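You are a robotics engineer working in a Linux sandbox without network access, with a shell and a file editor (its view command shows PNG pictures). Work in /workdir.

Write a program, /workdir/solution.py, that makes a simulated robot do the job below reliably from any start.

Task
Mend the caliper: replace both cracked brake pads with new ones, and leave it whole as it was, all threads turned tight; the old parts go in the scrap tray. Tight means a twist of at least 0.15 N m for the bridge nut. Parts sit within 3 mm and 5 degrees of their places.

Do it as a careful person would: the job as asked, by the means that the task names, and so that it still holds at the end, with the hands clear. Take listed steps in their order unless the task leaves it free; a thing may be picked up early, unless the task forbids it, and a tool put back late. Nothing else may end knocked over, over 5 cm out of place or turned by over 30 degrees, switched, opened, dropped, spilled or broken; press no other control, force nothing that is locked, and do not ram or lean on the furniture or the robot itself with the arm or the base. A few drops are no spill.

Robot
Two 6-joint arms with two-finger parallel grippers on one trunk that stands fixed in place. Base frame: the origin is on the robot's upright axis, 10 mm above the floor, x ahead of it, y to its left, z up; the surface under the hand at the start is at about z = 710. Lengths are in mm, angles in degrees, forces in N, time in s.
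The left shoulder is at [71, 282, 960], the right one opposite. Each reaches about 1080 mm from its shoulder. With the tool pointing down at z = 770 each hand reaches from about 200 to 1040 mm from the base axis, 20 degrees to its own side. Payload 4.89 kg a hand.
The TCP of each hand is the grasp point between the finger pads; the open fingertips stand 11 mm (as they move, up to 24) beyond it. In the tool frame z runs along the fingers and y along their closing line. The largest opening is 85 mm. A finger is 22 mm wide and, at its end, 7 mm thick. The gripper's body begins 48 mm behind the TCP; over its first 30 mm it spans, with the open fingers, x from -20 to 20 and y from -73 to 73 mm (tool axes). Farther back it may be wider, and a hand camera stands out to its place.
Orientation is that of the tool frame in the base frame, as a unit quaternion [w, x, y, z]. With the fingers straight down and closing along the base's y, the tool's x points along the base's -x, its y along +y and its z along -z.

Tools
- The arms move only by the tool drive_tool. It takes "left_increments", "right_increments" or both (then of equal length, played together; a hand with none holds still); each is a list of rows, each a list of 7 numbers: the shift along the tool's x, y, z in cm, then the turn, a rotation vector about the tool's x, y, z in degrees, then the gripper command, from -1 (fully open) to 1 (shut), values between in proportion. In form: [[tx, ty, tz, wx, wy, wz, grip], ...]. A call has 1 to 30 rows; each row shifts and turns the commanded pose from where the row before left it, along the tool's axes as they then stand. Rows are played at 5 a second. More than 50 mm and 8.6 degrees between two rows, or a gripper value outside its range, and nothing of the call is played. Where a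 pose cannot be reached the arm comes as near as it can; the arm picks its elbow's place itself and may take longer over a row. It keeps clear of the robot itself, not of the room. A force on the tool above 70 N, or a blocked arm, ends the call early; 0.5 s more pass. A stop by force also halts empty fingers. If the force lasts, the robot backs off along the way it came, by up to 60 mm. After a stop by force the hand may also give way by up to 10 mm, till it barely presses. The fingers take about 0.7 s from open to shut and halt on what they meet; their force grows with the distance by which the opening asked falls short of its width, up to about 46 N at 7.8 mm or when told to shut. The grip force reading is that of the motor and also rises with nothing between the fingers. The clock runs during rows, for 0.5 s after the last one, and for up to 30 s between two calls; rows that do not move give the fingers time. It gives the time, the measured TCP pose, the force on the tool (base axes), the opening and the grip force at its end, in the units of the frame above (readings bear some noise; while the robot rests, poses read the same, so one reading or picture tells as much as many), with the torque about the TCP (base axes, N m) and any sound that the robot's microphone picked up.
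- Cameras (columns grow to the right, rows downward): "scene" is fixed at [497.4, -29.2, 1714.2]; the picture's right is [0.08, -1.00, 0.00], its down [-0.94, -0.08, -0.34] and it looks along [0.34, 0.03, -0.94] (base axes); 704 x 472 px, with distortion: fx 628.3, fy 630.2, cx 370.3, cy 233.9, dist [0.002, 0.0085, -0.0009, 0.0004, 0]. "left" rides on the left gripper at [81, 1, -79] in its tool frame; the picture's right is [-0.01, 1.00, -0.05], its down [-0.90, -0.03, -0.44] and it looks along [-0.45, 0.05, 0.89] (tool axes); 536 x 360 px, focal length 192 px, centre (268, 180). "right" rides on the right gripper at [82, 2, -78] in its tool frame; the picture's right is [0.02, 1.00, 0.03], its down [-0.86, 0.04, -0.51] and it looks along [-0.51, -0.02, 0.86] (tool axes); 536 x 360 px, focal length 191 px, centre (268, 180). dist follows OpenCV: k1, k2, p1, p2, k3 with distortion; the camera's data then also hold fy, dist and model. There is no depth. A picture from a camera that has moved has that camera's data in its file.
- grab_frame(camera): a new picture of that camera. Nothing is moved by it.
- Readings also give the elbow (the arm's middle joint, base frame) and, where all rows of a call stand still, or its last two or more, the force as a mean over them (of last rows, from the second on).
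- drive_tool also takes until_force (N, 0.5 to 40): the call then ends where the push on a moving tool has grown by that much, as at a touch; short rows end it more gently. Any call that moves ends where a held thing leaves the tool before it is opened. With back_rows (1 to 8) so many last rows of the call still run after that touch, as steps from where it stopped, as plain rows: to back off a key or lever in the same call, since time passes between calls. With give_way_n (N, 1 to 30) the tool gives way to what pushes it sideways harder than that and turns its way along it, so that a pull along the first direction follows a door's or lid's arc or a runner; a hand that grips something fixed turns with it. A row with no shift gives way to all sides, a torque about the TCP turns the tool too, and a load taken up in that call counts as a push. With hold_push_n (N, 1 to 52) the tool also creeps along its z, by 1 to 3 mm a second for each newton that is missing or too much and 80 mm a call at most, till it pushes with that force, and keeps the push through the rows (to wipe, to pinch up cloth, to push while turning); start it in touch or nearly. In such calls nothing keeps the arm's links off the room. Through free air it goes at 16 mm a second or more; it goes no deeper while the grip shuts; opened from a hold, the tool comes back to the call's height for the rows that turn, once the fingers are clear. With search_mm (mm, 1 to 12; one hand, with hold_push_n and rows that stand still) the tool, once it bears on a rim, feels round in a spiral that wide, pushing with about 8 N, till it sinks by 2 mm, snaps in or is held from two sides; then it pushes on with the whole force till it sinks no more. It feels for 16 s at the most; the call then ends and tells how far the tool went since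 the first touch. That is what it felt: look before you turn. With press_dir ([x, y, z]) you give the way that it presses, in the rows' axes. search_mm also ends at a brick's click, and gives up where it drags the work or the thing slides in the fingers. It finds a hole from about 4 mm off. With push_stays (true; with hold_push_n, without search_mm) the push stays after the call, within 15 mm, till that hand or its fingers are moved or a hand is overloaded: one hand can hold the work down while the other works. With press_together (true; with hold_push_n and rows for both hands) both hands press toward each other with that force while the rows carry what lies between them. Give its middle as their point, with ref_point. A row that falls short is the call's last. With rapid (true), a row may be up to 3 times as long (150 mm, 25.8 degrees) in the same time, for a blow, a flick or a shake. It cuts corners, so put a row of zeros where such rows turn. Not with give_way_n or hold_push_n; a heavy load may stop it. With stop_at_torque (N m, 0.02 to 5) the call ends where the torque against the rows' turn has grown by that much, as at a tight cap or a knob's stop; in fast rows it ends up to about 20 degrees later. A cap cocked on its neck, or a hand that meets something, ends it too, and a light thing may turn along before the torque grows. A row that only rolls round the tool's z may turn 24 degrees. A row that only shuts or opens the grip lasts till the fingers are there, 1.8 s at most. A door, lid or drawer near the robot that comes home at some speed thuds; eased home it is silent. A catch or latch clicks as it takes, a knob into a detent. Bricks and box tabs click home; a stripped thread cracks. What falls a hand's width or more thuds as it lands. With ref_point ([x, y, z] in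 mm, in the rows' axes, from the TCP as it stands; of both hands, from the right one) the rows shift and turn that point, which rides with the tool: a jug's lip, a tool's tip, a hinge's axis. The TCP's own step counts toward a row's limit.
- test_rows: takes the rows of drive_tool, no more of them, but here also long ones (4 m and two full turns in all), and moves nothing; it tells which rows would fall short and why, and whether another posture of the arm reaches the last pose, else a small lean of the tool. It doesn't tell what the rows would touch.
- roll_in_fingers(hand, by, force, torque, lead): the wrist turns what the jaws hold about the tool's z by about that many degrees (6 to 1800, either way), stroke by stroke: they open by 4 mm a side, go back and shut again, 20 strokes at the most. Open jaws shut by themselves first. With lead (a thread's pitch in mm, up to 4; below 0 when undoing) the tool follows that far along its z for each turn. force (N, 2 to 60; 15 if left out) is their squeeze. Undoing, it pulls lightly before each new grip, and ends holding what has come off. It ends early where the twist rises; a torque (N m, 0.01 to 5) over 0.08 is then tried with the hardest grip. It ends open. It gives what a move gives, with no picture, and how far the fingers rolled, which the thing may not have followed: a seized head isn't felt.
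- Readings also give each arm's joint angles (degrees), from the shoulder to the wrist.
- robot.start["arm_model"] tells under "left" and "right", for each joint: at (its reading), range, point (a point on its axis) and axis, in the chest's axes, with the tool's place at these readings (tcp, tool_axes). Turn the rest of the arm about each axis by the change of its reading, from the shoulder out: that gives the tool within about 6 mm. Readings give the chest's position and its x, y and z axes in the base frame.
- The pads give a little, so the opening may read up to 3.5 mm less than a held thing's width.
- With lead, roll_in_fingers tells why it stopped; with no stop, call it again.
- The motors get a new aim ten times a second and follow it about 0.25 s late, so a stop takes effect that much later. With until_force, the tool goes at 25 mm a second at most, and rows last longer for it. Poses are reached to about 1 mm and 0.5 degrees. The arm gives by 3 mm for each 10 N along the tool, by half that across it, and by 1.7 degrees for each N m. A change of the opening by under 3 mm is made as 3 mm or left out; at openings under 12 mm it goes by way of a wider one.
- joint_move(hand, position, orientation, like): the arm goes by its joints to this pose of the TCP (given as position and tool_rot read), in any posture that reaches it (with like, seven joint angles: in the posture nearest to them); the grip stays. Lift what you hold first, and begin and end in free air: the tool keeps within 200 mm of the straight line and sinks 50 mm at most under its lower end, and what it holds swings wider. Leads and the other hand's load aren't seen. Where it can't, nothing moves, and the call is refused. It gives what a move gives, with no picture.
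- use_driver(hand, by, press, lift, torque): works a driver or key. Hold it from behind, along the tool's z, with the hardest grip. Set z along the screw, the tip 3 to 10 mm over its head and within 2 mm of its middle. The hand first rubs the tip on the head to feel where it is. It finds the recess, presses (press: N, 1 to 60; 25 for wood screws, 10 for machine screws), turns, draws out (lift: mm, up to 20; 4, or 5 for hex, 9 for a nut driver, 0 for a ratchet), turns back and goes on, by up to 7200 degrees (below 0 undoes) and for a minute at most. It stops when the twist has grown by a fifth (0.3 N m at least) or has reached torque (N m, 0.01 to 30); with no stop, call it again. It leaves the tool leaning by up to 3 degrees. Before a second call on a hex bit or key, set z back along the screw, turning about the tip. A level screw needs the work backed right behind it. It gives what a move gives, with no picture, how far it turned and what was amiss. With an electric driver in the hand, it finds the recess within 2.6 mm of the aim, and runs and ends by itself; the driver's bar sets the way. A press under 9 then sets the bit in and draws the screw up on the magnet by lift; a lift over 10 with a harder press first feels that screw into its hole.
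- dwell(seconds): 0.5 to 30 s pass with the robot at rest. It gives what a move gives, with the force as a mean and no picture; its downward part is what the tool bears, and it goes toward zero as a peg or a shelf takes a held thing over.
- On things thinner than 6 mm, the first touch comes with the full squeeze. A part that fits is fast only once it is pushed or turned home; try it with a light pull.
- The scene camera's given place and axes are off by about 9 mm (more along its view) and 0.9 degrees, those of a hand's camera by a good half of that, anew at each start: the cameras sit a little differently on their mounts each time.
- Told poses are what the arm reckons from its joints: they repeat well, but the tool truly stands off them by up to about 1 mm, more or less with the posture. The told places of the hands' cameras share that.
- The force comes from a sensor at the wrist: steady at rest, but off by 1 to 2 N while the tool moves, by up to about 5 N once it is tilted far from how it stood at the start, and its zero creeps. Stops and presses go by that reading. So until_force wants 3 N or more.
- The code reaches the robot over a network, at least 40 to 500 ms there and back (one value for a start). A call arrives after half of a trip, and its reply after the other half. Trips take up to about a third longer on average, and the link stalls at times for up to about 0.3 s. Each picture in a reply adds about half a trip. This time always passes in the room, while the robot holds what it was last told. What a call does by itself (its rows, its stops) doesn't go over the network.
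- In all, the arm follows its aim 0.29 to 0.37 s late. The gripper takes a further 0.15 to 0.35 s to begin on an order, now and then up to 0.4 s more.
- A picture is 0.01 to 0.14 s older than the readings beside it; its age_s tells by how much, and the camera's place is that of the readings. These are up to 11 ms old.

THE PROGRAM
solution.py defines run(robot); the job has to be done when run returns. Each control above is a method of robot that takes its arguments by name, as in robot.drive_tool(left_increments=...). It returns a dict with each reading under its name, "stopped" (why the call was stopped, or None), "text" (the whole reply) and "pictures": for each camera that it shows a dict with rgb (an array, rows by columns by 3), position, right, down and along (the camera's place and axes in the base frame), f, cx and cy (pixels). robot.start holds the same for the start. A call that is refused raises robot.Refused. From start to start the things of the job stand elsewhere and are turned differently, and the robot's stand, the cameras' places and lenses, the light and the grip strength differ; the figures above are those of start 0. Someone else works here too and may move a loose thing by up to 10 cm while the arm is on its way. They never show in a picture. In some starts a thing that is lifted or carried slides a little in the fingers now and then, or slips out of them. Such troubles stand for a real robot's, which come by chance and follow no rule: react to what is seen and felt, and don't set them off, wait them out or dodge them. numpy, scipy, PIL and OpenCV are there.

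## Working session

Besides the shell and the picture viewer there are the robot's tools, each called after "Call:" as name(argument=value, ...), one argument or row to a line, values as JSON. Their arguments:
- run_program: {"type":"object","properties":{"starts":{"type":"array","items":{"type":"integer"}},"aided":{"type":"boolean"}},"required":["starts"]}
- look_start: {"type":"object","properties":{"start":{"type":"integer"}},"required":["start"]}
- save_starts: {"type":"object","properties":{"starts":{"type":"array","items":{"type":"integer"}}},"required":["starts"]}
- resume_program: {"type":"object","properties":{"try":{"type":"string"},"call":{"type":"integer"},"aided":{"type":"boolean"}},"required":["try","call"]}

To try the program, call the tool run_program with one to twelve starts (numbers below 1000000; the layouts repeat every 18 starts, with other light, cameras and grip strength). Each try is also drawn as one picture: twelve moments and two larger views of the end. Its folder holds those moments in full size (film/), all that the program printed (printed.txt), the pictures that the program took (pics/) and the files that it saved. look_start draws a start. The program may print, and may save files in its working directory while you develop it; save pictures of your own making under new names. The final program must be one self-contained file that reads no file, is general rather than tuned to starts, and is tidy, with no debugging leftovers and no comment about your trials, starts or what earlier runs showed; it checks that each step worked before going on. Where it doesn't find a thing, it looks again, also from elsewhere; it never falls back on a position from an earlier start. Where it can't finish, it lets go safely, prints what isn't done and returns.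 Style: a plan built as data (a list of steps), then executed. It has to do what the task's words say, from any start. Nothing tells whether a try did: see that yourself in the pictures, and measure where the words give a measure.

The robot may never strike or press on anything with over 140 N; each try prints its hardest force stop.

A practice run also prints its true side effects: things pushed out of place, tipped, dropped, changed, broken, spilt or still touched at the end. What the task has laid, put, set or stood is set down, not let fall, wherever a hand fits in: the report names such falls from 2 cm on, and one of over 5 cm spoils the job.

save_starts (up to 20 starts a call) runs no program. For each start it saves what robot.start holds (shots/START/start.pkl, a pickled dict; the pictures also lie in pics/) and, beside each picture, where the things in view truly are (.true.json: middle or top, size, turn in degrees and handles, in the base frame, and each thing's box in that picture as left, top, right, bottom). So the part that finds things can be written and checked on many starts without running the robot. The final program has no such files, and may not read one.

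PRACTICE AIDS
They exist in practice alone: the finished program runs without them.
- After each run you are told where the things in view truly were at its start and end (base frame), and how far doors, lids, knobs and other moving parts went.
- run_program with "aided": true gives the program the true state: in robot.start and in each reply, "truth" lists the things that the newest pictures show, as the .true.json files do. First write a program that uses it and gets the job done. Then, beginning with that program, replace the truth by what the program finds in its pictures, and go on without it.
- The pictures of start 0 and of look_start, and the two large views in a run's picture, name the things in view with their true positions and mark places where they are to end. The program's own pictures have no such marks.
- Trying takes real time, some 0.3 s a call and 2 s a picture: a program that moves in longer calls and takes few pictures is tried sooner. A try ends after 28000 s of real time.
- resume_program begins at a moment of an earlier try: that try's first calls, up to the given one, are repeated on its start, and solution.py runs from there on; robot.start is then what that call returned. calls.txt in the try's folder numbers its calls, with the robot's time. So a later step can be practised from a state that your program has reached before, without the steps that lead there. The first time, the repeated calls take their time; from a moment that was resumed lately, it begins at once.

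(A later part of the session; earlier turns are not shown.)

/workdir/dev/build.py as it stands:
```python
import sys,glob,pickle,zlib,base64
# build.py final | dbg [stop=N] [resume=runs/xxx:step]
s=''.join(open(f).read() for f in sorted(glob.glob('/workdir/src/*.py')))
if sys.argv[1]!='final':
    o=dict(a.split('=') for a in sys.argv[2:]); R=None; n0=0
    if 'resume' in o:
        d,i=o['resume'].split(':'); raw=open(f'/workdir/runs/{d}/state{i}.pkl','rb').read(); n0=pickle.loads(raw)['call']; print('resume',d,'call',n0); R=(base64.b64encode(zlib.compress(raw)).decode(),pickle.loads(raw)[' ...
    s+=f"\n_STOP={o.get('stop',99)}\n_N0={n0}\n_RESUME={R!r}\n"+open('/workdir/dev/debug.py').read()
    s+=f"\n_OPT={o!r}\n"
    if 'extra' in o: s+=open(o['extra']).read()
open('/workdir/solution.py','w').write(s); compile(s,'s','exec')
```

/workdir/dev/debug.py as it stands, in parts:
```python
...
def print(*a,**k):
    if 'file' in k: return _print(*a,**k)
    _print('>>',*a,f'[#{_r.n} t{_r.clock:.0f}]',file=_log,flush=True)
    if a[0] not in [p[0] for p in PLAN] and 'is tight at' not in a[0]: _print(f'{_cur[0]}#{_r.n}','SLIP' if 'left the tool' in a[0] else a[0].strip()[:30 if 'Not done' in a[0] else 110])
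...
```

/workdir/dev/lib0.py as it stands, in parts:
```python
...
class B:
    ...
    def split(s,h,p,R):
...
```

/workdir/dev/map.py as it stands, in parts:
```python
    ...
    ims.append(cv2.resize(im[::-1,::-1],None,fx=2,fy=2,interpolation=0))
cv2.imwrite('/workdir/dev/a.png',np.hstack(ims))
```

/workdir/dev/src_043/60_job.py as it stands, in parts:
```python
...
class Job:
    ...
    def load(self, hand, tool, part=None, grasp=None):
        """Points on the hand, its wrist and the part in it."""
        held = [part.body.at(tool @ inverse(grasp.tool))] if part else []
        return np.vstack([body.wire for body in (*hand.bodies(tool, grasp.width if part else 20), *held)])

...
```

Call:
run_program(
  starts=[212,213,214,215,216,217,218,219,220,221,222,223],
)

```text
start 212: the program ran to its end; ended at 1026 s after 475 calls; force stops 0; side effects: none; picture: runs/043_start212/film.png
truly, at the start (base frame, mm): new brake pad middle [767.0, 377.0, 760.0], turned 102.0 degrees; new brake pad middle [745.0, 482.0, 760.0], turned 102.0 degrees; pad spring middle [695.0, 160.0, 792.0], turned -96.0 degrees; caliper bridge middle [695.0, 160.0, 801.0], turned -96.0 degrees; bridge nut middle [702.0, 225.0, 804.0], turned -96.0 degrees; bridge nut middle [688.0, 95.0, 804.0], turned -96.0 degrees; cracked brake pad middle [714.0, 158.0, 771.0], turned -96.0 degrees; cracked brake pad middle [676.0, 162.0, 771.0], turned 84.0 degrees; scrap tray top [669.0, -170.0, 723.0], turned -88.0 degrees; pad rack middle [755.0, 431.0, 730.0], turned -78.0 degrees; scrap tray middle [669.0, -170.0, 736.0], turned -88.0 degrees; brake caliper middle [695.0, 160.0, 766.0], turned -96.0 degrees; socket wrench middle [896.0, -81.0, 780.0], turned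 -31.0 degrees
truly, at the end (base frame, mm): new brake pad middle [676.0, 162.0, 771.0], turned 83.0 degrees; new brake pad middle [715.0, 157.0, 771.0], turned -96.0 degrees; pad spring middle [696.0, 160.0, 792.0], turned -96.0 degrees; caliper bridge middle [696.0, 159.0, 801.0], turned -96.0 degrees; bridge nut middle [688.0, 95.0, 804.0], turned -109.0 degrees; cracked brake pad middle [672.0, -228.0, 731.0], turned -178.0 degrees; cracked brake pad middle [670.0, -141.0, 731.0], turned -178.0 degrees; scrap tray top [669.0, -170.0, 723.0], turned -88.0 degrees
find the caliper, the new pads and the tray
take off the left nut
  the left arm was stopped: stopped in row 14 (left hand): the held thing left the tool; the commanded pose is now the measured one
take off the right nut
take off the bridge
take off the spring
scrap the near cracked pad
scrap the far cracked pad
fit the far new pad
fit the near new pad
fit the spring
fit the bridge
put on the left nut
tighten the left nut
  the left nut is tight at 0.30 N m
put on the right nut
tighten the right nut
  the right nut is tight at 0.30 N m
take the hands clear
The caliper is mended.

start 213: the program ran to its end; ended at 995 s after 428 calls; force stops 0; side effects: none; picture: runs/043_start213/film.png
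truly, at the start (base frame, mm): new brake pad middle [678.0, 467.0, 759.0], turned -88.0 degrees; new brake pad middle [675.0, 572.0, 759.0], turned -88.0 degrees; pad spring middle [848.0, 187.0, 790.0], turned -77.0 degrees; caliper bridge middle [848.0, 187.0, 799.0], turned -77.0 degrees; bridge nut middle [834.0, 249.0, 802.0], turned -77.0 degrees; bridge nut middle [862.0, 125.0, 802.0], turned -77.0 degrees; cracked brake pad middle [866.0, 191.0, 770.0], turned -77.0 degrees; cracked brake pad middle [829.0, 183.0, 770.0], turned 103.0 degrees; scrap tray top [816.0, -104.0, 723.0], turned -69.0 degrees; pad rack middle [676.0, 520.0, 730.0], turned -88.0 degrees; scrap tray middle [816.0, -104.0, 738.0], turned -69.0 degrees
truly, at the end (base frame, mm): new brake pad middle [867.0, 191.0, 770.0], turned -78.0 degrees; new brake pad middle [830.0, 183.0, 770.0], turned 103.0 degrees; pad spring middle [848.0, 187.0, 790.0], turned -77.0 degrees; caliper bridge middle [848.0, 186.0, 799.0], turned -77.0 degrees; bridge nut middle [834.0, 249.0, 802.0], turned -134.0 degrees; bridge nut middle [861.0, 126.0, 802.0], turned -77.0 degrees; cracked brake pad middle [834.0, -149.0, 731.0], turned -159.0 degrees; cracked brake pad middle [805.0, -68.0, 731.0], turned -159.0 degrees; scrap tray top [814.0, -98.0, 723.0], turned -69.0 degrees; pad rack middle [677.0, 520.0, 730.0], turned -88.0 degrees
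find the caliper, the new pads and the tray
take off the left nut
take off the right nut
take off the bridge
take off the spring
scrap the near cracked pad
scrap the far cracked pad
fit the far new pad
fit the near new pad
fit the spring
fit the bridge
put on the left nut
tighten the left nut
  the left nut is tight at 0.42 N m
put on the right nut
tighten the right nut
  the right nut is tight at 0.41 N m
take the hands clear
The caliper is mended.

start 214: the program ran to its end; ended at 812 s after 260 calls; force stops 0; side effects: none; picture: runs/043_start214/film.png
truly, at the start (base frame, mm): new brake pad middle [548.0, 319.0, 754.0], turned -121.0 degrees; new brake pad middle [603.0, 409.0, 754.0], turned -121.0 degrees; pad spring middle [732.0, 132.0, 785.0], turned -79.0 degrees; caliper bridge middle [732.0, 132.0, 794.0], turned -79.0 degrees; bridge nut middle [719.0, 195.0, 797.0], turned -79.0 degrees; bridge nut middle [744.0, 69.0, 797.0], turned -79.0 degrees; cracked brake pad middle [750.0, 135.0, 765.0], turned -79.0 degrees; cracked brake pad middle [713.0, 128.0, 765.0], turned 101.0 degrees; scrap tray top [742.0, -229.0, 717.0], turned -79.0 degrees; pad rack middle [575.0, 364.0, 724.0], turned -121.0 degrees; socket wrench middle [741.0, -42.0, 774.0], turned -76.0 degrees; scrap tray middle [742.0, -229.0, 731.0], turned -79.0 degrees; wrench stand middle [741.0, -42.0, 725.0], turned -76.0 degrees; brake caliper middle [732.0, 132.0, 759.0], turned -79.0 degrees
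truly, at the end (base frame, mm): new brake pad middle [548.0, 319.0, 754.0], turned -121.0 degrees; new brake pad middle [603.0, 409.0, 754.0], turned -121.0 degrees; pad spring middle [860.0, 241.0, 719.0], turned -79.0 degrees; caliper bridge middle [579.0, 121.0, 726.0], turned -79.0 degrees; bridge nut middle [640.0, 281.0, 718.0], turned 101.0 degrees; bridge nut middle [621.0, -20.0, 718.0], turned -79.0 degrees; cracked brake pad middle [750.0, 135.0, 765.0], turned -79.0 degrees; cracked brake pad middle [713.0, 128.0, 765.0], turned 101.0 degrees; scrap tray top [742.0, -229.0, 717.0], turned -79.0 degrees; pad rack middle [575.0, 364.0, 724.0], turned -121.0 degrees
find the caliper, the new pads and the tray
take off the left nut
take off the right nut
take off the bridge
take off the spring
scrap the near cracked pad
  the near old pad is out of reach
  the near old pad is out of reach
  the near old pad is out of reach
  the near old pad is out of reach
  the near old pad is out of reach
  the near old pad is out of reach
  the near old pad is out of reach
Not done: scrap the near cracked pad; scrap the far cracked pad; fit the far new pad; fit the near new pad; fit the spring; fit the bridge; put on the left nut; tighten the left nut; put on the right nut; tighten the right nut

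start 215: the program ran to its end; ended at 1121 s after 499 calls; force stops 0; side effects: none; picture: runs/043_start215/film.png
truly, at the start (base frame, mm): new brake pad middle [665.0, 389.0, 765.0], turned -116.0 degrees; new brake pad middle [712.0, 487.0, 765.0], turned -116.0 degrees; pad spring middle [775.0, 102.0, 797.0], turned -79.0 degrees; caliper bridge middle [775.0, 102.0, 806.0], turned -79.0 degrees; bridge nut middle [763.0, 167.0, 810.0], turned -79.0 degrees; bridge nut middle [788.0, 37.0, 810.0], turned -79.0 degrees; cracked brake pad middle [795.0, 106.0, 777.0], turned -79.0 degrees; cracked brake pad middle [756.0, 98.0, 777.0], turned 101.0 degrees; scrap tray top [776.0, -240.0, 727.0], turned -98.0 degrees; pad rack middle [689.0, 438.0, 735.0], turned -116.0 degrees; scrap tray middle [776.0, -240.0, 741.0], turned -98.0 degrees; brake caliper middle [775.0, 102.0, 771.0], turned -79.0 degrees
truly, at the end (base frame, mm): new brake pad middle [795.0, 106.0, 777.0], turned -79.0 degrees; new brake pad middle [756.0, 98.0, 777.0], turned 100.0 degrees; pad spring middle [776.0, 102.0, 797.0], turned -79.0 degrees; caliper bridge middle [775.0, 101.0, 806.0], turned -79.0 degrees; bridge nut middle [763.0, 166.0, 810.0], turned -54.0 degrees; bridge nut middle [788.0, 37.0, 810.0], turned -109.0 degrees; cracked brake pad middle [771.0, -274.0, 738.0], turned 175.0 degrees; cracked brake pad middle [781.0, -211.0, 736.0], turned 172.0 degrees; scrap tray top [776.0, -240.0, 727.0], turned -98.0 degrees; pad rack middle [689.0, 438.0, 735.0], turned -115.0 degrees
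find the caliper, the new pads and the tray
take off the left nut
take off the right nut
take off the bridge
take off the spring
scrap the near cracked pad
scrap the far cracked pad
  the far old pad slipped from the fingers
  the far old pad is not seen in the tray
fit the far new pad
  the far new pad slipped from the fingers
fit the near new pad
fit the spring
fit the bridge
put on the left nut
tighten the left nut
  the left nut is tight at 0.39 N m
put on the right nut
tighten the right nut
  the right nut is tight at 0.37 N m
take the hands clear
The caliper is mended.

start 216: the program ran to its end; ended at 1153 s after 483 calls; force stops 0; side effects: none; picture: runs/043_start216/film.png
truly, at the start (base frame, mm): new brake pad middle [869.0, 220.0, 750.0], turned -74.0 degrees; new brake pad middle [840.0, 320.0, 750.0], turned -74.0 degrees; pad spring middle [823.0, 26.0, 781.0], turned -85.0 degrees; caliper bridge middle [823.0, 26.0, 790.0], turned -85.0 degrees; bridge nut middle [818.0, 89.0, 793.0], turned -85.0 degrees; bridge nut middle [829.0, -37.0, 793.0], turned -85.0 degrees; cracked brake pad middle [842.0, 28.0, 761.0], turned -85.0 degrees; cracked brake pad middle [805.0, 25.0, 761.0], turned 95.0 degrees; scrap tray top [749.0, -273.0, 714.0], turned -109.0 degrees; scrap tray middle [749.0, -273.0, 727.0], turned -109.0 degrees; pad rack middle [854.0, 270.0, 721.0], turned -74.0 degrees; socket wrench middle [913.0, -163.0, 770.0], turned -39.0 degrees; brake caliper middle [823.0, 26.0, 756.0], turned -85.0 degrees
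truly, at the end (base frame, mm): new brake pad middle [805.0, 24.0, 761.0], turned 95.0 degrees; new brake pad middle [842.0, 28.0, 761.0], turned -85.0 degrees; pad spring middle [823.0, 27.0, 781.0], turned -85.0 degrees; caliper bridge middle [823.0, 25.0, 790.0], turned -85.0 degrees; bridge nut middle [818.0, 89.0, 793.0], turned 142.0 degrees; bridge nut middle [829.0, -37.0, 793.0], turned 90.0 degrees; cracked brake pad middle [766.0, -229.0, 722.0], turned -3.0 degrees; cracked brake pad middle [738.0, -307.0, 722.0], turned -19.0 degrees; scrap tray top [749.0, -273.0, 714.0], turned -109.0 degrees
find the caliper, the new pads and the tray
take off the left nut
take off the right nut
take off the bridge
take off the spring
  the spring does not go down into its place
  the spring does not go down into its place
scrap the near cracked pad
scrap the far cracked pad
  the far old pad does not go down into its place
fit the far new pad
fit the near new pad
fit the spring
fit the bridge
put on the left nut
tighten the left nut
  the left nut is tight at 0.45 N m
put on the right nut
tighten the right nut
  the right nut is tight at 0.38 N m
take the hands clear
The caliper is mended.

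start 217: the program ran to its end; ended at 1233 s after 484 calls; force stops 0; side effects: none; picture: runs/043_start217/film.png
truly, at the start (base frame, mm): new brake pad middle [751.0, 340.0, 768.0], turned 69.0 degrees; new brake pad middle [789.0, 439.0, 768.0], turned 69.0 degrees; pad spring middle [818.0, 73.0, 800.0], turned -88.0 degrees; caliper bridge middle [818.0, 73.0, 809.0], turned -88.0 degrees; bridge nut middle [815.0, 137.0, 812.0], turned -88.0 degrees; bridge nut middle [820.0, 8.0, 812.0], turned -88.0 degrees; cracked brake pad middle [837.0, 73.0, 780.0], turned -88.0 degrees; cracked brake pad middle [798.0, 72.0, 780.0], turned 92.0 degrees; scrap tray top [783.0, -253.0, 731.0], turned -97.0 degrees; pad rack middle [770.0, 391.0, 739.0], turned -111.0 degrees; scrap tray middle [783.0, -253.0, 744.0], turned -97.0 degrees; brake caliper middle [818.0, 73.0, 774.0], turned -88.0 degrees; socket wrench middle [984.0, -79.0, 788.0], turned -92.0 degrees
truly, at the end (base frame, mm): new brake pad middle [839.0, 73.0, 780.0], turned -88.0 degrees; new brake pad middle [799.0, 73.0, 780.0], turned 92.0 degrees; pad spring middle [818.0, 73.0, 800.0], turned -88.0 degrees; caliper bridge middle [818.0, 73.0, 809.0], turned -88.0 degrees; bridge nut middle [824.0, 357.0, 734.0], turned -143.0 degrees; bridge nut middle [862.0, -100.0, 733.0], turned -28.0 degrees; cracked brake pad middle [786.0, -306.0, 739.0], turned 173.0 degrees; cracked brake pad middle [795.0, -213.0, 739.0], turned 174.0 degrees; scrap tray top [792.0, -254.0, 731.0], turned -97.0 degrees; pad rack middle [770.0, 391.0, 739.0], turned -111.0 degrees
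find the caliper, the new pads and the tray
take off the left nut
take off the right nut
take off the bridge
take off the spring
scrap the near cracked pad
scrap the far cracked pad
fit the far new pad
fit the near new pad
fit the spring
fit the bridge
put on the left nut
  the left nut does not sit in its place
  the fingers meet something beside the left nut
  the fingers meet something beside the left nut
  the fingers meet something beside the left nut
  the fingers meet something beside the left nut
  the fingers meet something beside the left nut
  the fingers meet something beside the left nut
Not done: put on the left nut; tighten the left nut; put on the right nut; tighten the right nut

start 218: the program ran to its end; ended at 1040 s after 458 calls; force stops 0; side effects: none; picture: runs/043_start218/film.png
truly, at the start (base frame, mm): new brake pad middle [806.0, 131.0, 752.0], turned 91.0 degrees; new brake pad middle [804.0, 239.0, 752.0], turned 91.0 degrees; pad spring middle [804.0, -60.0, 783.0], turned -90.0 degrees; caliper bridge middle [804.0, -60.0, 793.0], turned -90.0 degrees; bridge nut middle [804.0, 6.0, 796.0], turned -90.0 degrees; bridge nut middle [804.0, -126.0, 796.0], turned -90.0 degrees; cracked brake pad middle [824.0, -60.0, 763.0], turned -90.0 degrees; cracked brake pad middle [785.0, -60.0, 763.0], turned 90.0 degrees; scrap tray top [742.0, -376.0, 714.0], turned -98.0 degrees; socket wrench middle [878.0, -290.0, 772.0], turned -103.0 degrees; scrap tray middle [742.0, -376.0, 728.0], turned -98.0 degrees; pad rack middle [805.0, 185.0, 722.0], turned -89.0 degrees; wrench stand middle [878.0, -290.0, 722.0], turned -103.0 degrees; brake caliper middle [804.0, -60.0, 757.0], turned -90.0 degrees
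truly, at the end (base frame, mm): new brake pad middle [785.0, -61.0, 763.0], turned 90.0 degrees; new brake pad middle [824.0, -61.0, 763.0], turned -90.0 degrees; pad spring middle [804.0, -62.0, 783.0], turned -90.0 degrees; caliper bridge middle [805.0, -62.0, 793.0], turned -90.0 degrees; bridge nut middle [804.0, 5.0, 796.0], turned -13.0 degrees; bridge nut middle [804.0, -126.0, 796.0], turned -10.0 degrees; cracked brake pad middle [734.0, -432.0, 723.0], turned 171.0 degrees; cracked brake pad middle [750.0, -315.0, 723.0], turned -8.0 degrees; scrap tray top [742.0, -376.0, 714.0], turned -98.0 degrees; scrap tray middle [742.0, -376.0, 728.0], turned -98.0 degrees
find the caliper, the new pads and the tray
take off the left nut
take off the right nut
take off the bridge
take off the spring
scrap the near cracked pad
scrap the far cracked pad
fit the far new pad
fit the near new pad
fit the spring
fit the bridge
put on the left nut
tighten the left nut
  the left nut is tight at 0.48 N m
put on the right nut
tighten the right nut
  the right nut is tight at 0.32 N m
take the hands clear
The caliper is mended.

start 219: the program ran to its end; ended at 1134 s after 483 calls; force stops 0; side effects: none; picture: runs/043_start219/film.png
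truly, at the start (base frame, mm): new brake pad middle [633.0, 389.0, 754.0], turned -52.0 degrees; new brake pad middle [567.0, 472.0, 754.0], turned -52.0 degrees; pad spring middle [688.0, 133.0, 785.0], turned -91.0 degrees; caliper bridge middle [688.0, 133.0, 794.0], turned -91.0 degrees; bridge nut middle [689.0, 197.0, 797.0], turned -91.0 degrees; bridge nut middle [687.0, 68.0, 797.0], turned -91.0 degrees; cracked brake pad middle [707.0, 133.0, 765.0], turned -91.0 degrees; cracked brake pad middle [669.0, 133.0, 765.0], turned 89.0 degrees; scrap tray top [690.0, -174.0, 717.0], turned -70.0 degrees; pad rack middle [600.0, 430.0, 725.0], turned -52.0 degrees; scrap tray middle [690.0, -174.0, 731.0], turned -70.0 degrees; brake caliper middle [688.0, 133.0, 760.0], turned -91.0 degrees; socket wrench middle [855.0, -133.0, 774.0], turned -45.0 degrees
truly, at the end (base frame, mm): new brake pad middle [670.0, 133.0, 765.0], turned 90.0 degrees; new brake pad middle [709.0, 132.0, 765.0], turned -90.0 degrees; pad spring middle [689.0, 133.0, 785.0], turned -91.0 degrees; caliper bridge middle [689.0, 132.0, 794.0], turned -91.0 degrees; bridge nut middle [690.0, 197.0, 797.0], turned -102.0 degrees; bridge nut middle [688.0, 69.0, 797.0], turned -46.0 degrees; cracked brake pad middle [711.0, -226.0, 725.0], turned -160.0 degrees; cracked brake pad middle [684.0, -154.0, 725.0], turned -160.0 degrees; scrap tray top [689.0, -172.0, 717.0], turned -70.0 degrees; pad rack middle [600.0, 430.0, 725.0], turned -52.0 degrees
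find the caliper, the new pads and the tray
take off the left nut
take off the right nut
take off the bridge
take off the spring
scrap the near cracked pad
scrap the far cracked pad
fit the far new pad
fit the near new pad
  the left arm was stopped: stopped in row 13 (left hand): the held thing left the tool; the commanded pose is now the measured one
  the left arm was stopped: stopped in row 9 (left hand): the held thing left the tool; the commanded pose is now the measured one
  the near new pad does not sit in its place
fit the spring
fit the bridge
put on the left nut
tighten the left nut
  the left nut is tight at 0.40 N m
put on the right nut
tighten the right nut
  the right nut is tight at 0.46 N m
take the hands clear
The caliper is mended.

start 220: the program ran to its end; ended at 1024 s after 456 calls; force stops 0; side effects: none; picture: runs/043_start220/film.png
truly, at the start (base frame, mm): new brake pad middle [772.0, 291.0, 761.0], turned -114.0 degrees; new brake pad middle [815.0, 386.0, 761.0], turned -114.0 degrees; pad spring middle [767.0, 74.0, 791.0], turned -76.0 degrees; caliper bridge middle [767.0, 74.0, 800.0], turned -76.0 degrees; bridge nut middle [751.0, 136.0, 804.0], turned -76.0 degrees; bridge nut middle [782.0, 12.0, 804.0], turned -76.0 degrees; cracked brake pad middle [785.0, 79.0, 772.0], turned -76.0 degrees; cracked brake pad middle [748.0, 70.0, 772.0], turned 104.0 degrees; scrap tray top [720.0, -258.0, 724.0], turned -88.0 degrees; scrap tray middle [720.0, -258.0, 738.0], turned -88.0 degrees; brake caliper middle [767.0, 74.0, 766.0], turned -76.0 degrees; pad rack middle [793.0, 339.0, 732.0], turned -114.0 degrees
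truly, at the end (base frame, mm): new brake pad middle [785.0, 79.0, 772.0], turned -76.0 degrees; new brake pad middle [749.0, 70.0, 772.0], turned 104.0 degrees; pad spring middle [767.0, 74.0, 791.0], turned -76.0 degrees; caliper bridge middle [766.0, 74.0, 800.0], turned -76.0 degrees; bridge nut middle [752.0, 136.0, 804.0], turned 63.0 degrees; cracked brake pad middle [723.0, -314.0, 732.0], turned -178.0 degrees; cracked brake pad middle [718.0, -202.0, 732.0], turned 2.0 degrees; scrap tray top [720.0, -258.0, 724.0], turned -88.0 degrees
find the caliper, the new pads and the tray
take off the left nut
take off the right nut
take off the bridge
take off the spring
scrap the near cracked pad
scrap the far cracked pad
fit the far new pad
fit the near new pad
fit the spring
fit the bridge
put on the left nut
tighten the left nut
  the left nut is tight at 0.31 N m
put on the right nut
tighten the right nut
  the right nut is tight at 0.35 N m
take the hands clear
The caliper is mended.

start 221: the program ran to its end; ended at 1029 s after 447 calls; force stops 0; side effects: none; picture: runs/043_start221/film.png
truly, at the start (base frame, mm): new brake pad middle [762.0, 94.0, 757.0], turned -122.0 degrees; new brake pad middle [820.0, 186.0, 757.0], turned -122.0 degrees; pad spring middle [814.0, -173.0, 788.0], turned -97.0 degrees; caliper bridge middle [814.0, -173.0, 798.0], turned -97.0 degrees; bridge nut middle [822.0, -108.0, 801.0], turned -97.0 degrees; bridge nut middle [807.0, -238.0, 801.0], turned -97.0 degrees; cracked brake pad middle [834.0, -175.0, 768.0], turned -97.0 degrees; cracked brake pad middle [795.0, -170.0, 768.0], turned 83.0 degrees; scrap tray top [700.0, -485.0, 719.0], turned -86.0 degrees; scrap tray middle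 [700.0, -485.0, 732.0], turned -86.0 degrees; pad rack middle [791.0, 140.0, 727.0], turned -122.0 degrees; brake caliper middle [814.0, -173.0, 762.0], turned -97.0 degrees
truly, at the end (base frame, mm): new brake pad middle [833.0, -175.0, 768.0], turned -96.0 degrees; new brake pad middle [796.0, -170.0, 768.0], turned 83.0 degrees; pad spring middle [815.0, -172.0, 788.0], turned -97.0 degrees; caliper bridge middle [814.0, -172.0, 798.0], turned -97.0 degrees; bridge nut middle [822.0, -108.0, 801.0], turned -53.0 degrees; bridge nut middle [807.0, -238.0, 801.0], turned -46.0 degrees; cracked brake pad middle [706.0, -539.0, 727.0], turned -175.0 degrees; cracked brake pad middle [698.0, -432.0, 727.0], turned 4.0 degrees; scrap tray top [700.0, -485.0, 719.0], turned -86.0 degrees; scrap tray middle [700.0, -485.0, 732.0], turned -86.0 degrees
find the caliper, the new pads and the tray
take off the left nut
take off the right nut
take off the bridge
take off the spring
scrap the near cracked pad
scrap the far cracked pad
fit the far new pad
fit the near new pad
fit the spring
fit the bridge
put on the left nut
tighten the left nut
  the left nut is tight at 0.42 N m
put on the right nut
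tighten the right nut
  the right nut is tight at 0.33 N m
take the hands clear
The caliper is mended.

start 222: the program ran to its end; ended at 975 s after 448 calls; force stops 0; side effects: none; picture: runs/043_start222/film.png
truly, at the start (base frame, mm): new brake pad middle [551.0, 383.0, 763.0], turned -110.0 degrees; new brake pad middle [587.0, 484.0, 763.0], turned -110.0 degrees; pad spring middle [671.0, 197.0, 795.0], turned -71.0 degrees; caliper bridge middle [671.0, 197.0, 804.0], turned -71.0 degrees; bridge nut middle [650.0, 259.0, 807.0], turned -71.0 degrees; bridge nut middle [691.0, 135.0, 807.0], turned -71.0 degrees; cracked brake pad middle [689.0, 203.0, 775.0], turned -71.0 degrees; cracked brake pad middle [652.0, 191.0, 775.0], turned 109.0 degrees; scrap tray top [666.0, -142.0, 726.0], turned -80.0 degrees; scrap tray middle [666.0, -142.0, 740.0], turned -80.0 degrees; socket wrench middle [811.0, -64.0, 783.0], turned -111.0 degrees; pad rack middle [569.0, 433.0, 733.0], turned -110.0 degrees; wrench stand middle [811.0, -64.0, 734.0], turned -111.0 degrees; brake caliper middle [671.0, 197.0, 769.0], turned -71.0 degrees
truly, at the end (base frame, mm): new brake pad middle [690.0, 203.0, 775.0], turned -71.0 degrees; new brake pad middle [653.0, 191.0, 775.0], turned 108.0 degrees; pad spring middle [671.0, 197.0, 795.0], turned -71.0 degrees; caliper bridge middle [672.0, 196.0, 804.0], turned -71.0 degrees; bridge nut middle [650.0, 259.0, 807.0], turned 56.0 degrees; bridge nut middle [692.0, 135.0, 807.0], turned -10.0 degrees; cracked brake pad middle [677.0, -191.0, 734.0], turned -171.0 degrees; cracked brake pad middle [662.0, -107.0, 734.0], turned -170.0 degrees; scrap tray top [665.0, -140.0, 726.0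], turned -80.0 degrees; pad rack middle [569.0, 433.0, 733.0], turned -110.0 degrees
find the caliper, the new pads and the tray
take off the left nut
take off the right nut
take off the bridge
take off the spring
scrap the near cracked pad
scrap the far cracked pad
fit the far new pad
fit the near new pad
fit the spring
fit the bridge
put on the left nut
tighten the left nut
  the left nut is tight at 0.36 N m
put on the right nut
tighten the right nut
  the right nut is tight at 0.33 N m
take the hands clear
The caliper is mended.

start 223: the program ran to its end; ended at 1068 s after 444 calls; force stops 0; side effects: none; picture: runs/043_start223/film.png
truly, at the start (base frame, mm): new brake pad middle [680.0, 312.0, 768.0], turned 100.0 degrees; new brake pad middle [662.0, 419.0, 768.0], turned 100.0 degrees; pad spring middle [831.0, 147.0, 800.0], turned -90.0 degrees; caliper bridge middle [831.0, 147.0, 809.0], turned -90.0 degrees; bridge nut middle [831.0, 213.0, 812.0], turned -90.0 degrees; bridge nut middle [831.0, 81.0, 812.0], turned -90.0 degrees; cracked brake pad middle [851.0, 147.0, 779.0], turned -90.0 degrees; cracked brake pad middle [812.0, 147.0, 779.0], turned 90.0 degrees; scrap tray top [763.0, -173.0, 730.0], turned -92.0 degrees; pad rack middle [670.0, 367.0, 738.0], turned -80.0 degrees; scrap tray middle [763.0, -173.0, 743.0], turned -92.0 degrees; brake caliper middle [831.0, 147.0, 774.0], turned -90.0 degrees
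truly, at the end (base frame, mm): new brake pad middle [813.0, 147.0, 779.0], turned 90.0 degrees; new brake pad middle [853.0, 147.0, 779.0], turned -90.0 degrees; pad spring middle [832.0, 147.0, 800.0], turned -89.0 degrees; caliper bridge middle [833.0, 147.0, 809.0], turned -90.0 degrees; bridge nut middle [832.0, 213.0, 812.0], turned 134.0 degrees; bridge nut middle [833.0, 81.0, 812.0], turned 131.0 degrees; cracked brake pad middle [761.0, -222.0, 738.0], turned 178.0 degrees; cracked brake pad middle [764.0, -140.0, 738.0], turned 179.0 degrees; scrap tray top [763.0, -171.0, 730.0], turned -92.0 degrees; pad rack middle [670.0, 367.0, 738.0], turned -80.0 degrees
find the caliper, the new pads and the tray
take off the left nut
take off the right nut
take off the bridge
take off the spring
scrap the near cracked pad
scrap the far cracked pad
fit the far new pad
fit the near new pad
fit the spring
fit the bridge
put on the left nut
tighten the left nut
  the left nut is tight at 0.32 N m
put on the right nut
tighten the right nut
  the right nut is tight at 0.38 N m
take the hands clear
The caliper is mended.
```

```bash
cd /workdir; python dev/build.py dbg; python - <<'E'
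import glob,cv2,json,numpy as np
fs=sorted(glob.glob('runs/043_start217/pics/*.png'))
print(len(fs))
for i,f in list(enumerate(fs))[-52:-20]:
    j=json.load(open(f[:-3]+'json')); print(i,f[-13:-4],np.round(j.get('position',[0])),end=' | ')
E
```

```text
111
59 /368_left [813. 153. 952.] | 60 /370_left [828. 238. 961.] | 61 /372_left [761. 238. 867.] | 62 /378_left [736. 130. 940.] | 63 /383_left [738. 131. 938.] | 64 /389_left [743. 130. 970.] | 65 /392_left [869. 202. 995.] | 66 /394_left [734. 150. 995.] | 67 /396_left [847.  58. 995.] | 68 /398_left [ 609.  418. 1109.] | 69 /400_left [ 608.  118. 1110.] | 70 404_right [ 603. -416. 1107.] | 71 406_right [ 602. -116. 1107.] | 72 /409_left [954. 152. 966.] | 73 /411_left [818. 105. 952.] | 74 /413_left [927.  10. 968.] | 75 /417_left [857. 436. 958.] | 76 /419_left [741. 346. 961.] | 77 /421_left [875. 290. 961.] | 78 424_right [ 917. -194.  959.] | 79 427_right [ 778. -272.  957.] | 80 429_right [ 917. -358.  957.] | 81 435_right [ 877. -198.  958.] | 82 437_right [ 734. -276.  958.] | 83 439_right [ 872. -361.  958.] | 84 442_right [ 807. -266.  957.] | 85 444_right [ 750. -245.  859.] | 86 452_right [ 876. -197.  957.] | 87 454_right [ 733. -276.  957.] | 88 456_right [ 872. -362.  956.] | 89 458_right [ 809. -293.  958.] | 90 460_right [ 766. -337.  860.] | 
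```

Call:
run_program(
  starts=[214,216,217],
  aided=true,
)

```text
start 214: the program ran to its end; ended at 1011 s after 432 calls; force stops 0; side effects: none; picture: runs/044_start214/film.png
truly, at the start (base frame, mm): new brake pad middle [548.0, 319.0, 754.0], turned -121.0 degrees; new brake pad middle [603.0, 409.0, 754.0], turned -121.0 degrees; pad spring middle [732.0, 132.0, 785.0], turned -79.0 degrees; caliper bridge middle [732.0, 132.0, 794.0], turned -79.0 degrees; bridge nut middle [719.0, 195.0, 797.0], turned -79.0 degrees; bridge nut middle [744.0, 69.0, 797.0], turned -79.0 degrees; cracked brake pad middle [750.0, 135.0, 765.0], turned -79.0 degrees; cracked brake pad middle [713.0, 128.0, 765.0], turned 101.0 degrees; scrap tray top [742.0, -229.0, 717.0], turned -79.0 degrees; pad rack middle [575.0, 364.0, 724.0], turned -121.0 degrees; socket wrench middle [741.0, -42.0, 774.0], turned -76.0 degrees; scrap tray middle [742.0, -229.0, 731.0], turned -79.0 degrees; wrench stand middle [741.0, -42.0, 725.0], turned -76.0 degrees; brake caliper middle [732.0, 132.0, 759.0], turned -79.0 degrees
truly, at the end (base frame, mm): new brake pad middle [751.0, 135.0, 765.0], turned -79.0 degrees; new brake pad middle [714.0, 128.0, 765.0], turned 100.0 degrees; pad spring middle [732.0, 131.0, 785.0], turned -79.0 degrees; caliper bridge middle [731.0, 131.0, 794.0], turned -79.0 degrees; bridge nut middle [720.0, 194.0, 797.0], turned 121.0 degrees; bridge nut middle [744.0, 69.0, 797.0], turned 126.0 degrees; cracked brake pad middle [734.0, -183.0, 725.0], turned 12.0 degrees; cracked brake pad middle [757.0, -284.0, 725.0], turned -169.0 degrees; scrap tray top [742.0, -229.0, 717.0], turned -79.0 degrees; pad rack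 middle [575.0, 364.0, 725.0], turned -121.0 degrees
15#432 The caliper is mended.

start 216: the program ran to its end; ended at 1131 s after 461 calls; force stops 0; side effects: none; picture: runs/044_start216/film.png
truly, at the start (base frame, mm): new brake pad middle [869.0, 220.0, 750.0], turned -74.0 degrees; new brake pad middle [840.0, 320.0, 750.0], turned -74.0 degrees; pad spring middle [823.0, 26.0, 781.0], turned -85.0 degrees; caliper bridge middle [823.0, 26.0, 790.0], turned -85.0 degrees; bridge nut middle [818.0, 89.0, 793.0], turned -85.0 degrees; bridge nut middle [829.0, -37.0, 793.0], turned -85.0 degrees; cracked brake pad middle [842.0, 28.0, 761.0], turned -85.0 degrees; cracked brake pad middle [805.0, 25.0, 761.0], turned 95.0 degrees; scrap tray top [749.0, -273.0, 714.0], turned -109.0 degrees; scrap tray middle [749.0, -273.0, 727.0], turned -109.0 degrees; pad rack middle [854.0, 270.0, 721.0], turned -74.0 degrees; socket wrench middle [913.0, -163.0, 770.0], turned -39.0 degrees; brake caliper middle [823.0, 26.0, 756.0], turned -85.0 degrees
truly, at the end (base frame, mm): new brake pad middle [804.0, 24.0, 761.0], turned 95.0 degrees; new brake pad middle [843.0, 28.0, 761.0], turned -85.0 degrees; pad spring middle [824.0, 26.0, 781.0], turned -85.0 degrees; caliper bridge middle [824.0, 26.0, 790.0], turned -85.0 degrees; bridge nut middle [818.0, 89.0, 793.0], turned 146.0 degrees; bridge nut middle [829.0, -37.0, 793.0], turned 91.0 degrees; cracked brake pad middle [733.0, -318.0, 722.0], turned 161.0 degrees; cracked brake pad middle [763.0, -224.0, 722.0], turned -18.0 degrees; scrap tray top [749.0, -273.0, 714.0], turned -109.0 degrees
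5#203 SLIP
15#461 The caliper is mended.

start 217: the program ran to its end; ended at 1112 s after 478 calls; force stops 0; side effects: none; picture: runs/044_start217/film.png
truly, at the start (base frame, mm): new brake pad middle [751.0, 340.0, 768.0], turned 69.0 degrees; new brake pad middle [789.0, 439.0, 768.0], turned 69.0 degrees; pad spring middle [818.0, 73.0, 800.0], turned -88.0 degrees; caliper bridge middle [818.0, 73.0, 809.0], turned -88.0 degrees; bridge nut middle [815.0, 137.0, 812.0], turned -88.0 degrees; bridge nut middle [820.0, 8.0, 812.0], turned -88.0 degrees; cracked brake pad middle [837.0, 73.0, 780.0], turned -88.0 degrees; cracked brake pad middle [798.0, 72.0, 780.0], turned 92.0 degrees; scrap tray top [783.0, -253.0, 731.0], turned -97.0 degrees; pad rack middle [770.0, 391.0, 739.0], turned -111.0 degrees; scrap tray middle [783.0, -253.0, 744.0], turned -97.0 degrees; brake caliper middle [818.0, 73.0, 774.0], turned -88.0 degrees; socket wrench middle [984.0, -79.0, 788.0], turned -92.0 degrees
truly, at the end (base frame, mm): new brake pad middle [837.0, 74.0, 780.0], turned -88.0 degrees; new brake pad middle [797.0, 73.0, 780.0], turned 92.0 degrees; pad spring middle [817.0, 73.0, 800.0], turned -88.0 degrees; caliper bridge middle [818.0, 72.0, 809.0], turned -88.0 degrees; bridge nut middle [815.0, 137.0, 812.0], turned -89.0 degrees; bridge nut middle [820.0, 8.0, 812.0], turned -98.0 degrees; cracked brake pad middle [788.0, -218.0, 739.0], turned 174.0 degrees; cracked brake pad middle [775.0, -308.0, 739.0], turned 173.0 degrees; scrap tray top [782.0, -258.0, 731.0], turned -97.0 degrees; pad rack middle [770.0, 391.0, 739.0], turned -111.0 degrees
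5#211 SLIP
15#478 The caliper is mended.
```

```bash
cd /workdir && cat > dev/fp.py <<'E'
# fp.py 043/217 cols zoom half 378@x,y,z ... : crops of a final run's pictures round a point (no point: whole picture)
import sys,glob,cv2,json,numpy as np
d='runs/'+sys.argv[1].replace('/','_start'); cols,S,h=map(int,sys.argv[2:5]); ims=[]; P=None
for a in sys.argv[5:]:
    n=a.split('@')[0]
    if '@' in a: P=np.array(eval(a.split('@')[1]),float) if a[-1]!='@' else None
    f=glob.glob(f'{d}/pics/{int(n):03d}_*.png')[0]; j=json.load(open(f[:-3]+'json')); im=cv2.imread(f)
    if P is not None:
        q=np.array([j['right'],j['down'],j['along']])@(P-j['position']); c=(q[:2]/q[2]*j['f']+(j['cx'],j['cy'])); c=np.clip(c,0,im.shape[1::-1]).astype(int)
        im=cv2.copyMakeBorder(im,h,h,h,h,0)[c[1]:c[1]+2*h,c[0]:c[0]+2*h]
    im=cv2.resize(im,(S,S),interpolation=cv2.INTER_CUBIC); cv2.putText(im,n,(3,14),0,.5,(0,255,255)); ims.append(im)
while len(ims)%cols: ims.append(ims[0]*0)
cv2.imwrite('dev/a.png',np.vstack([np.hstack(ims[i:i+cols]) for i in range(0,len(ims),cols)]))
E
python dev/fp.py 043/217 4 300 60 372@840,238,733 378@815,137,825 383 389 398@824,357,734 417 419 421 424@812,-270,740 429 442 444
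```

```text
(no output)
```

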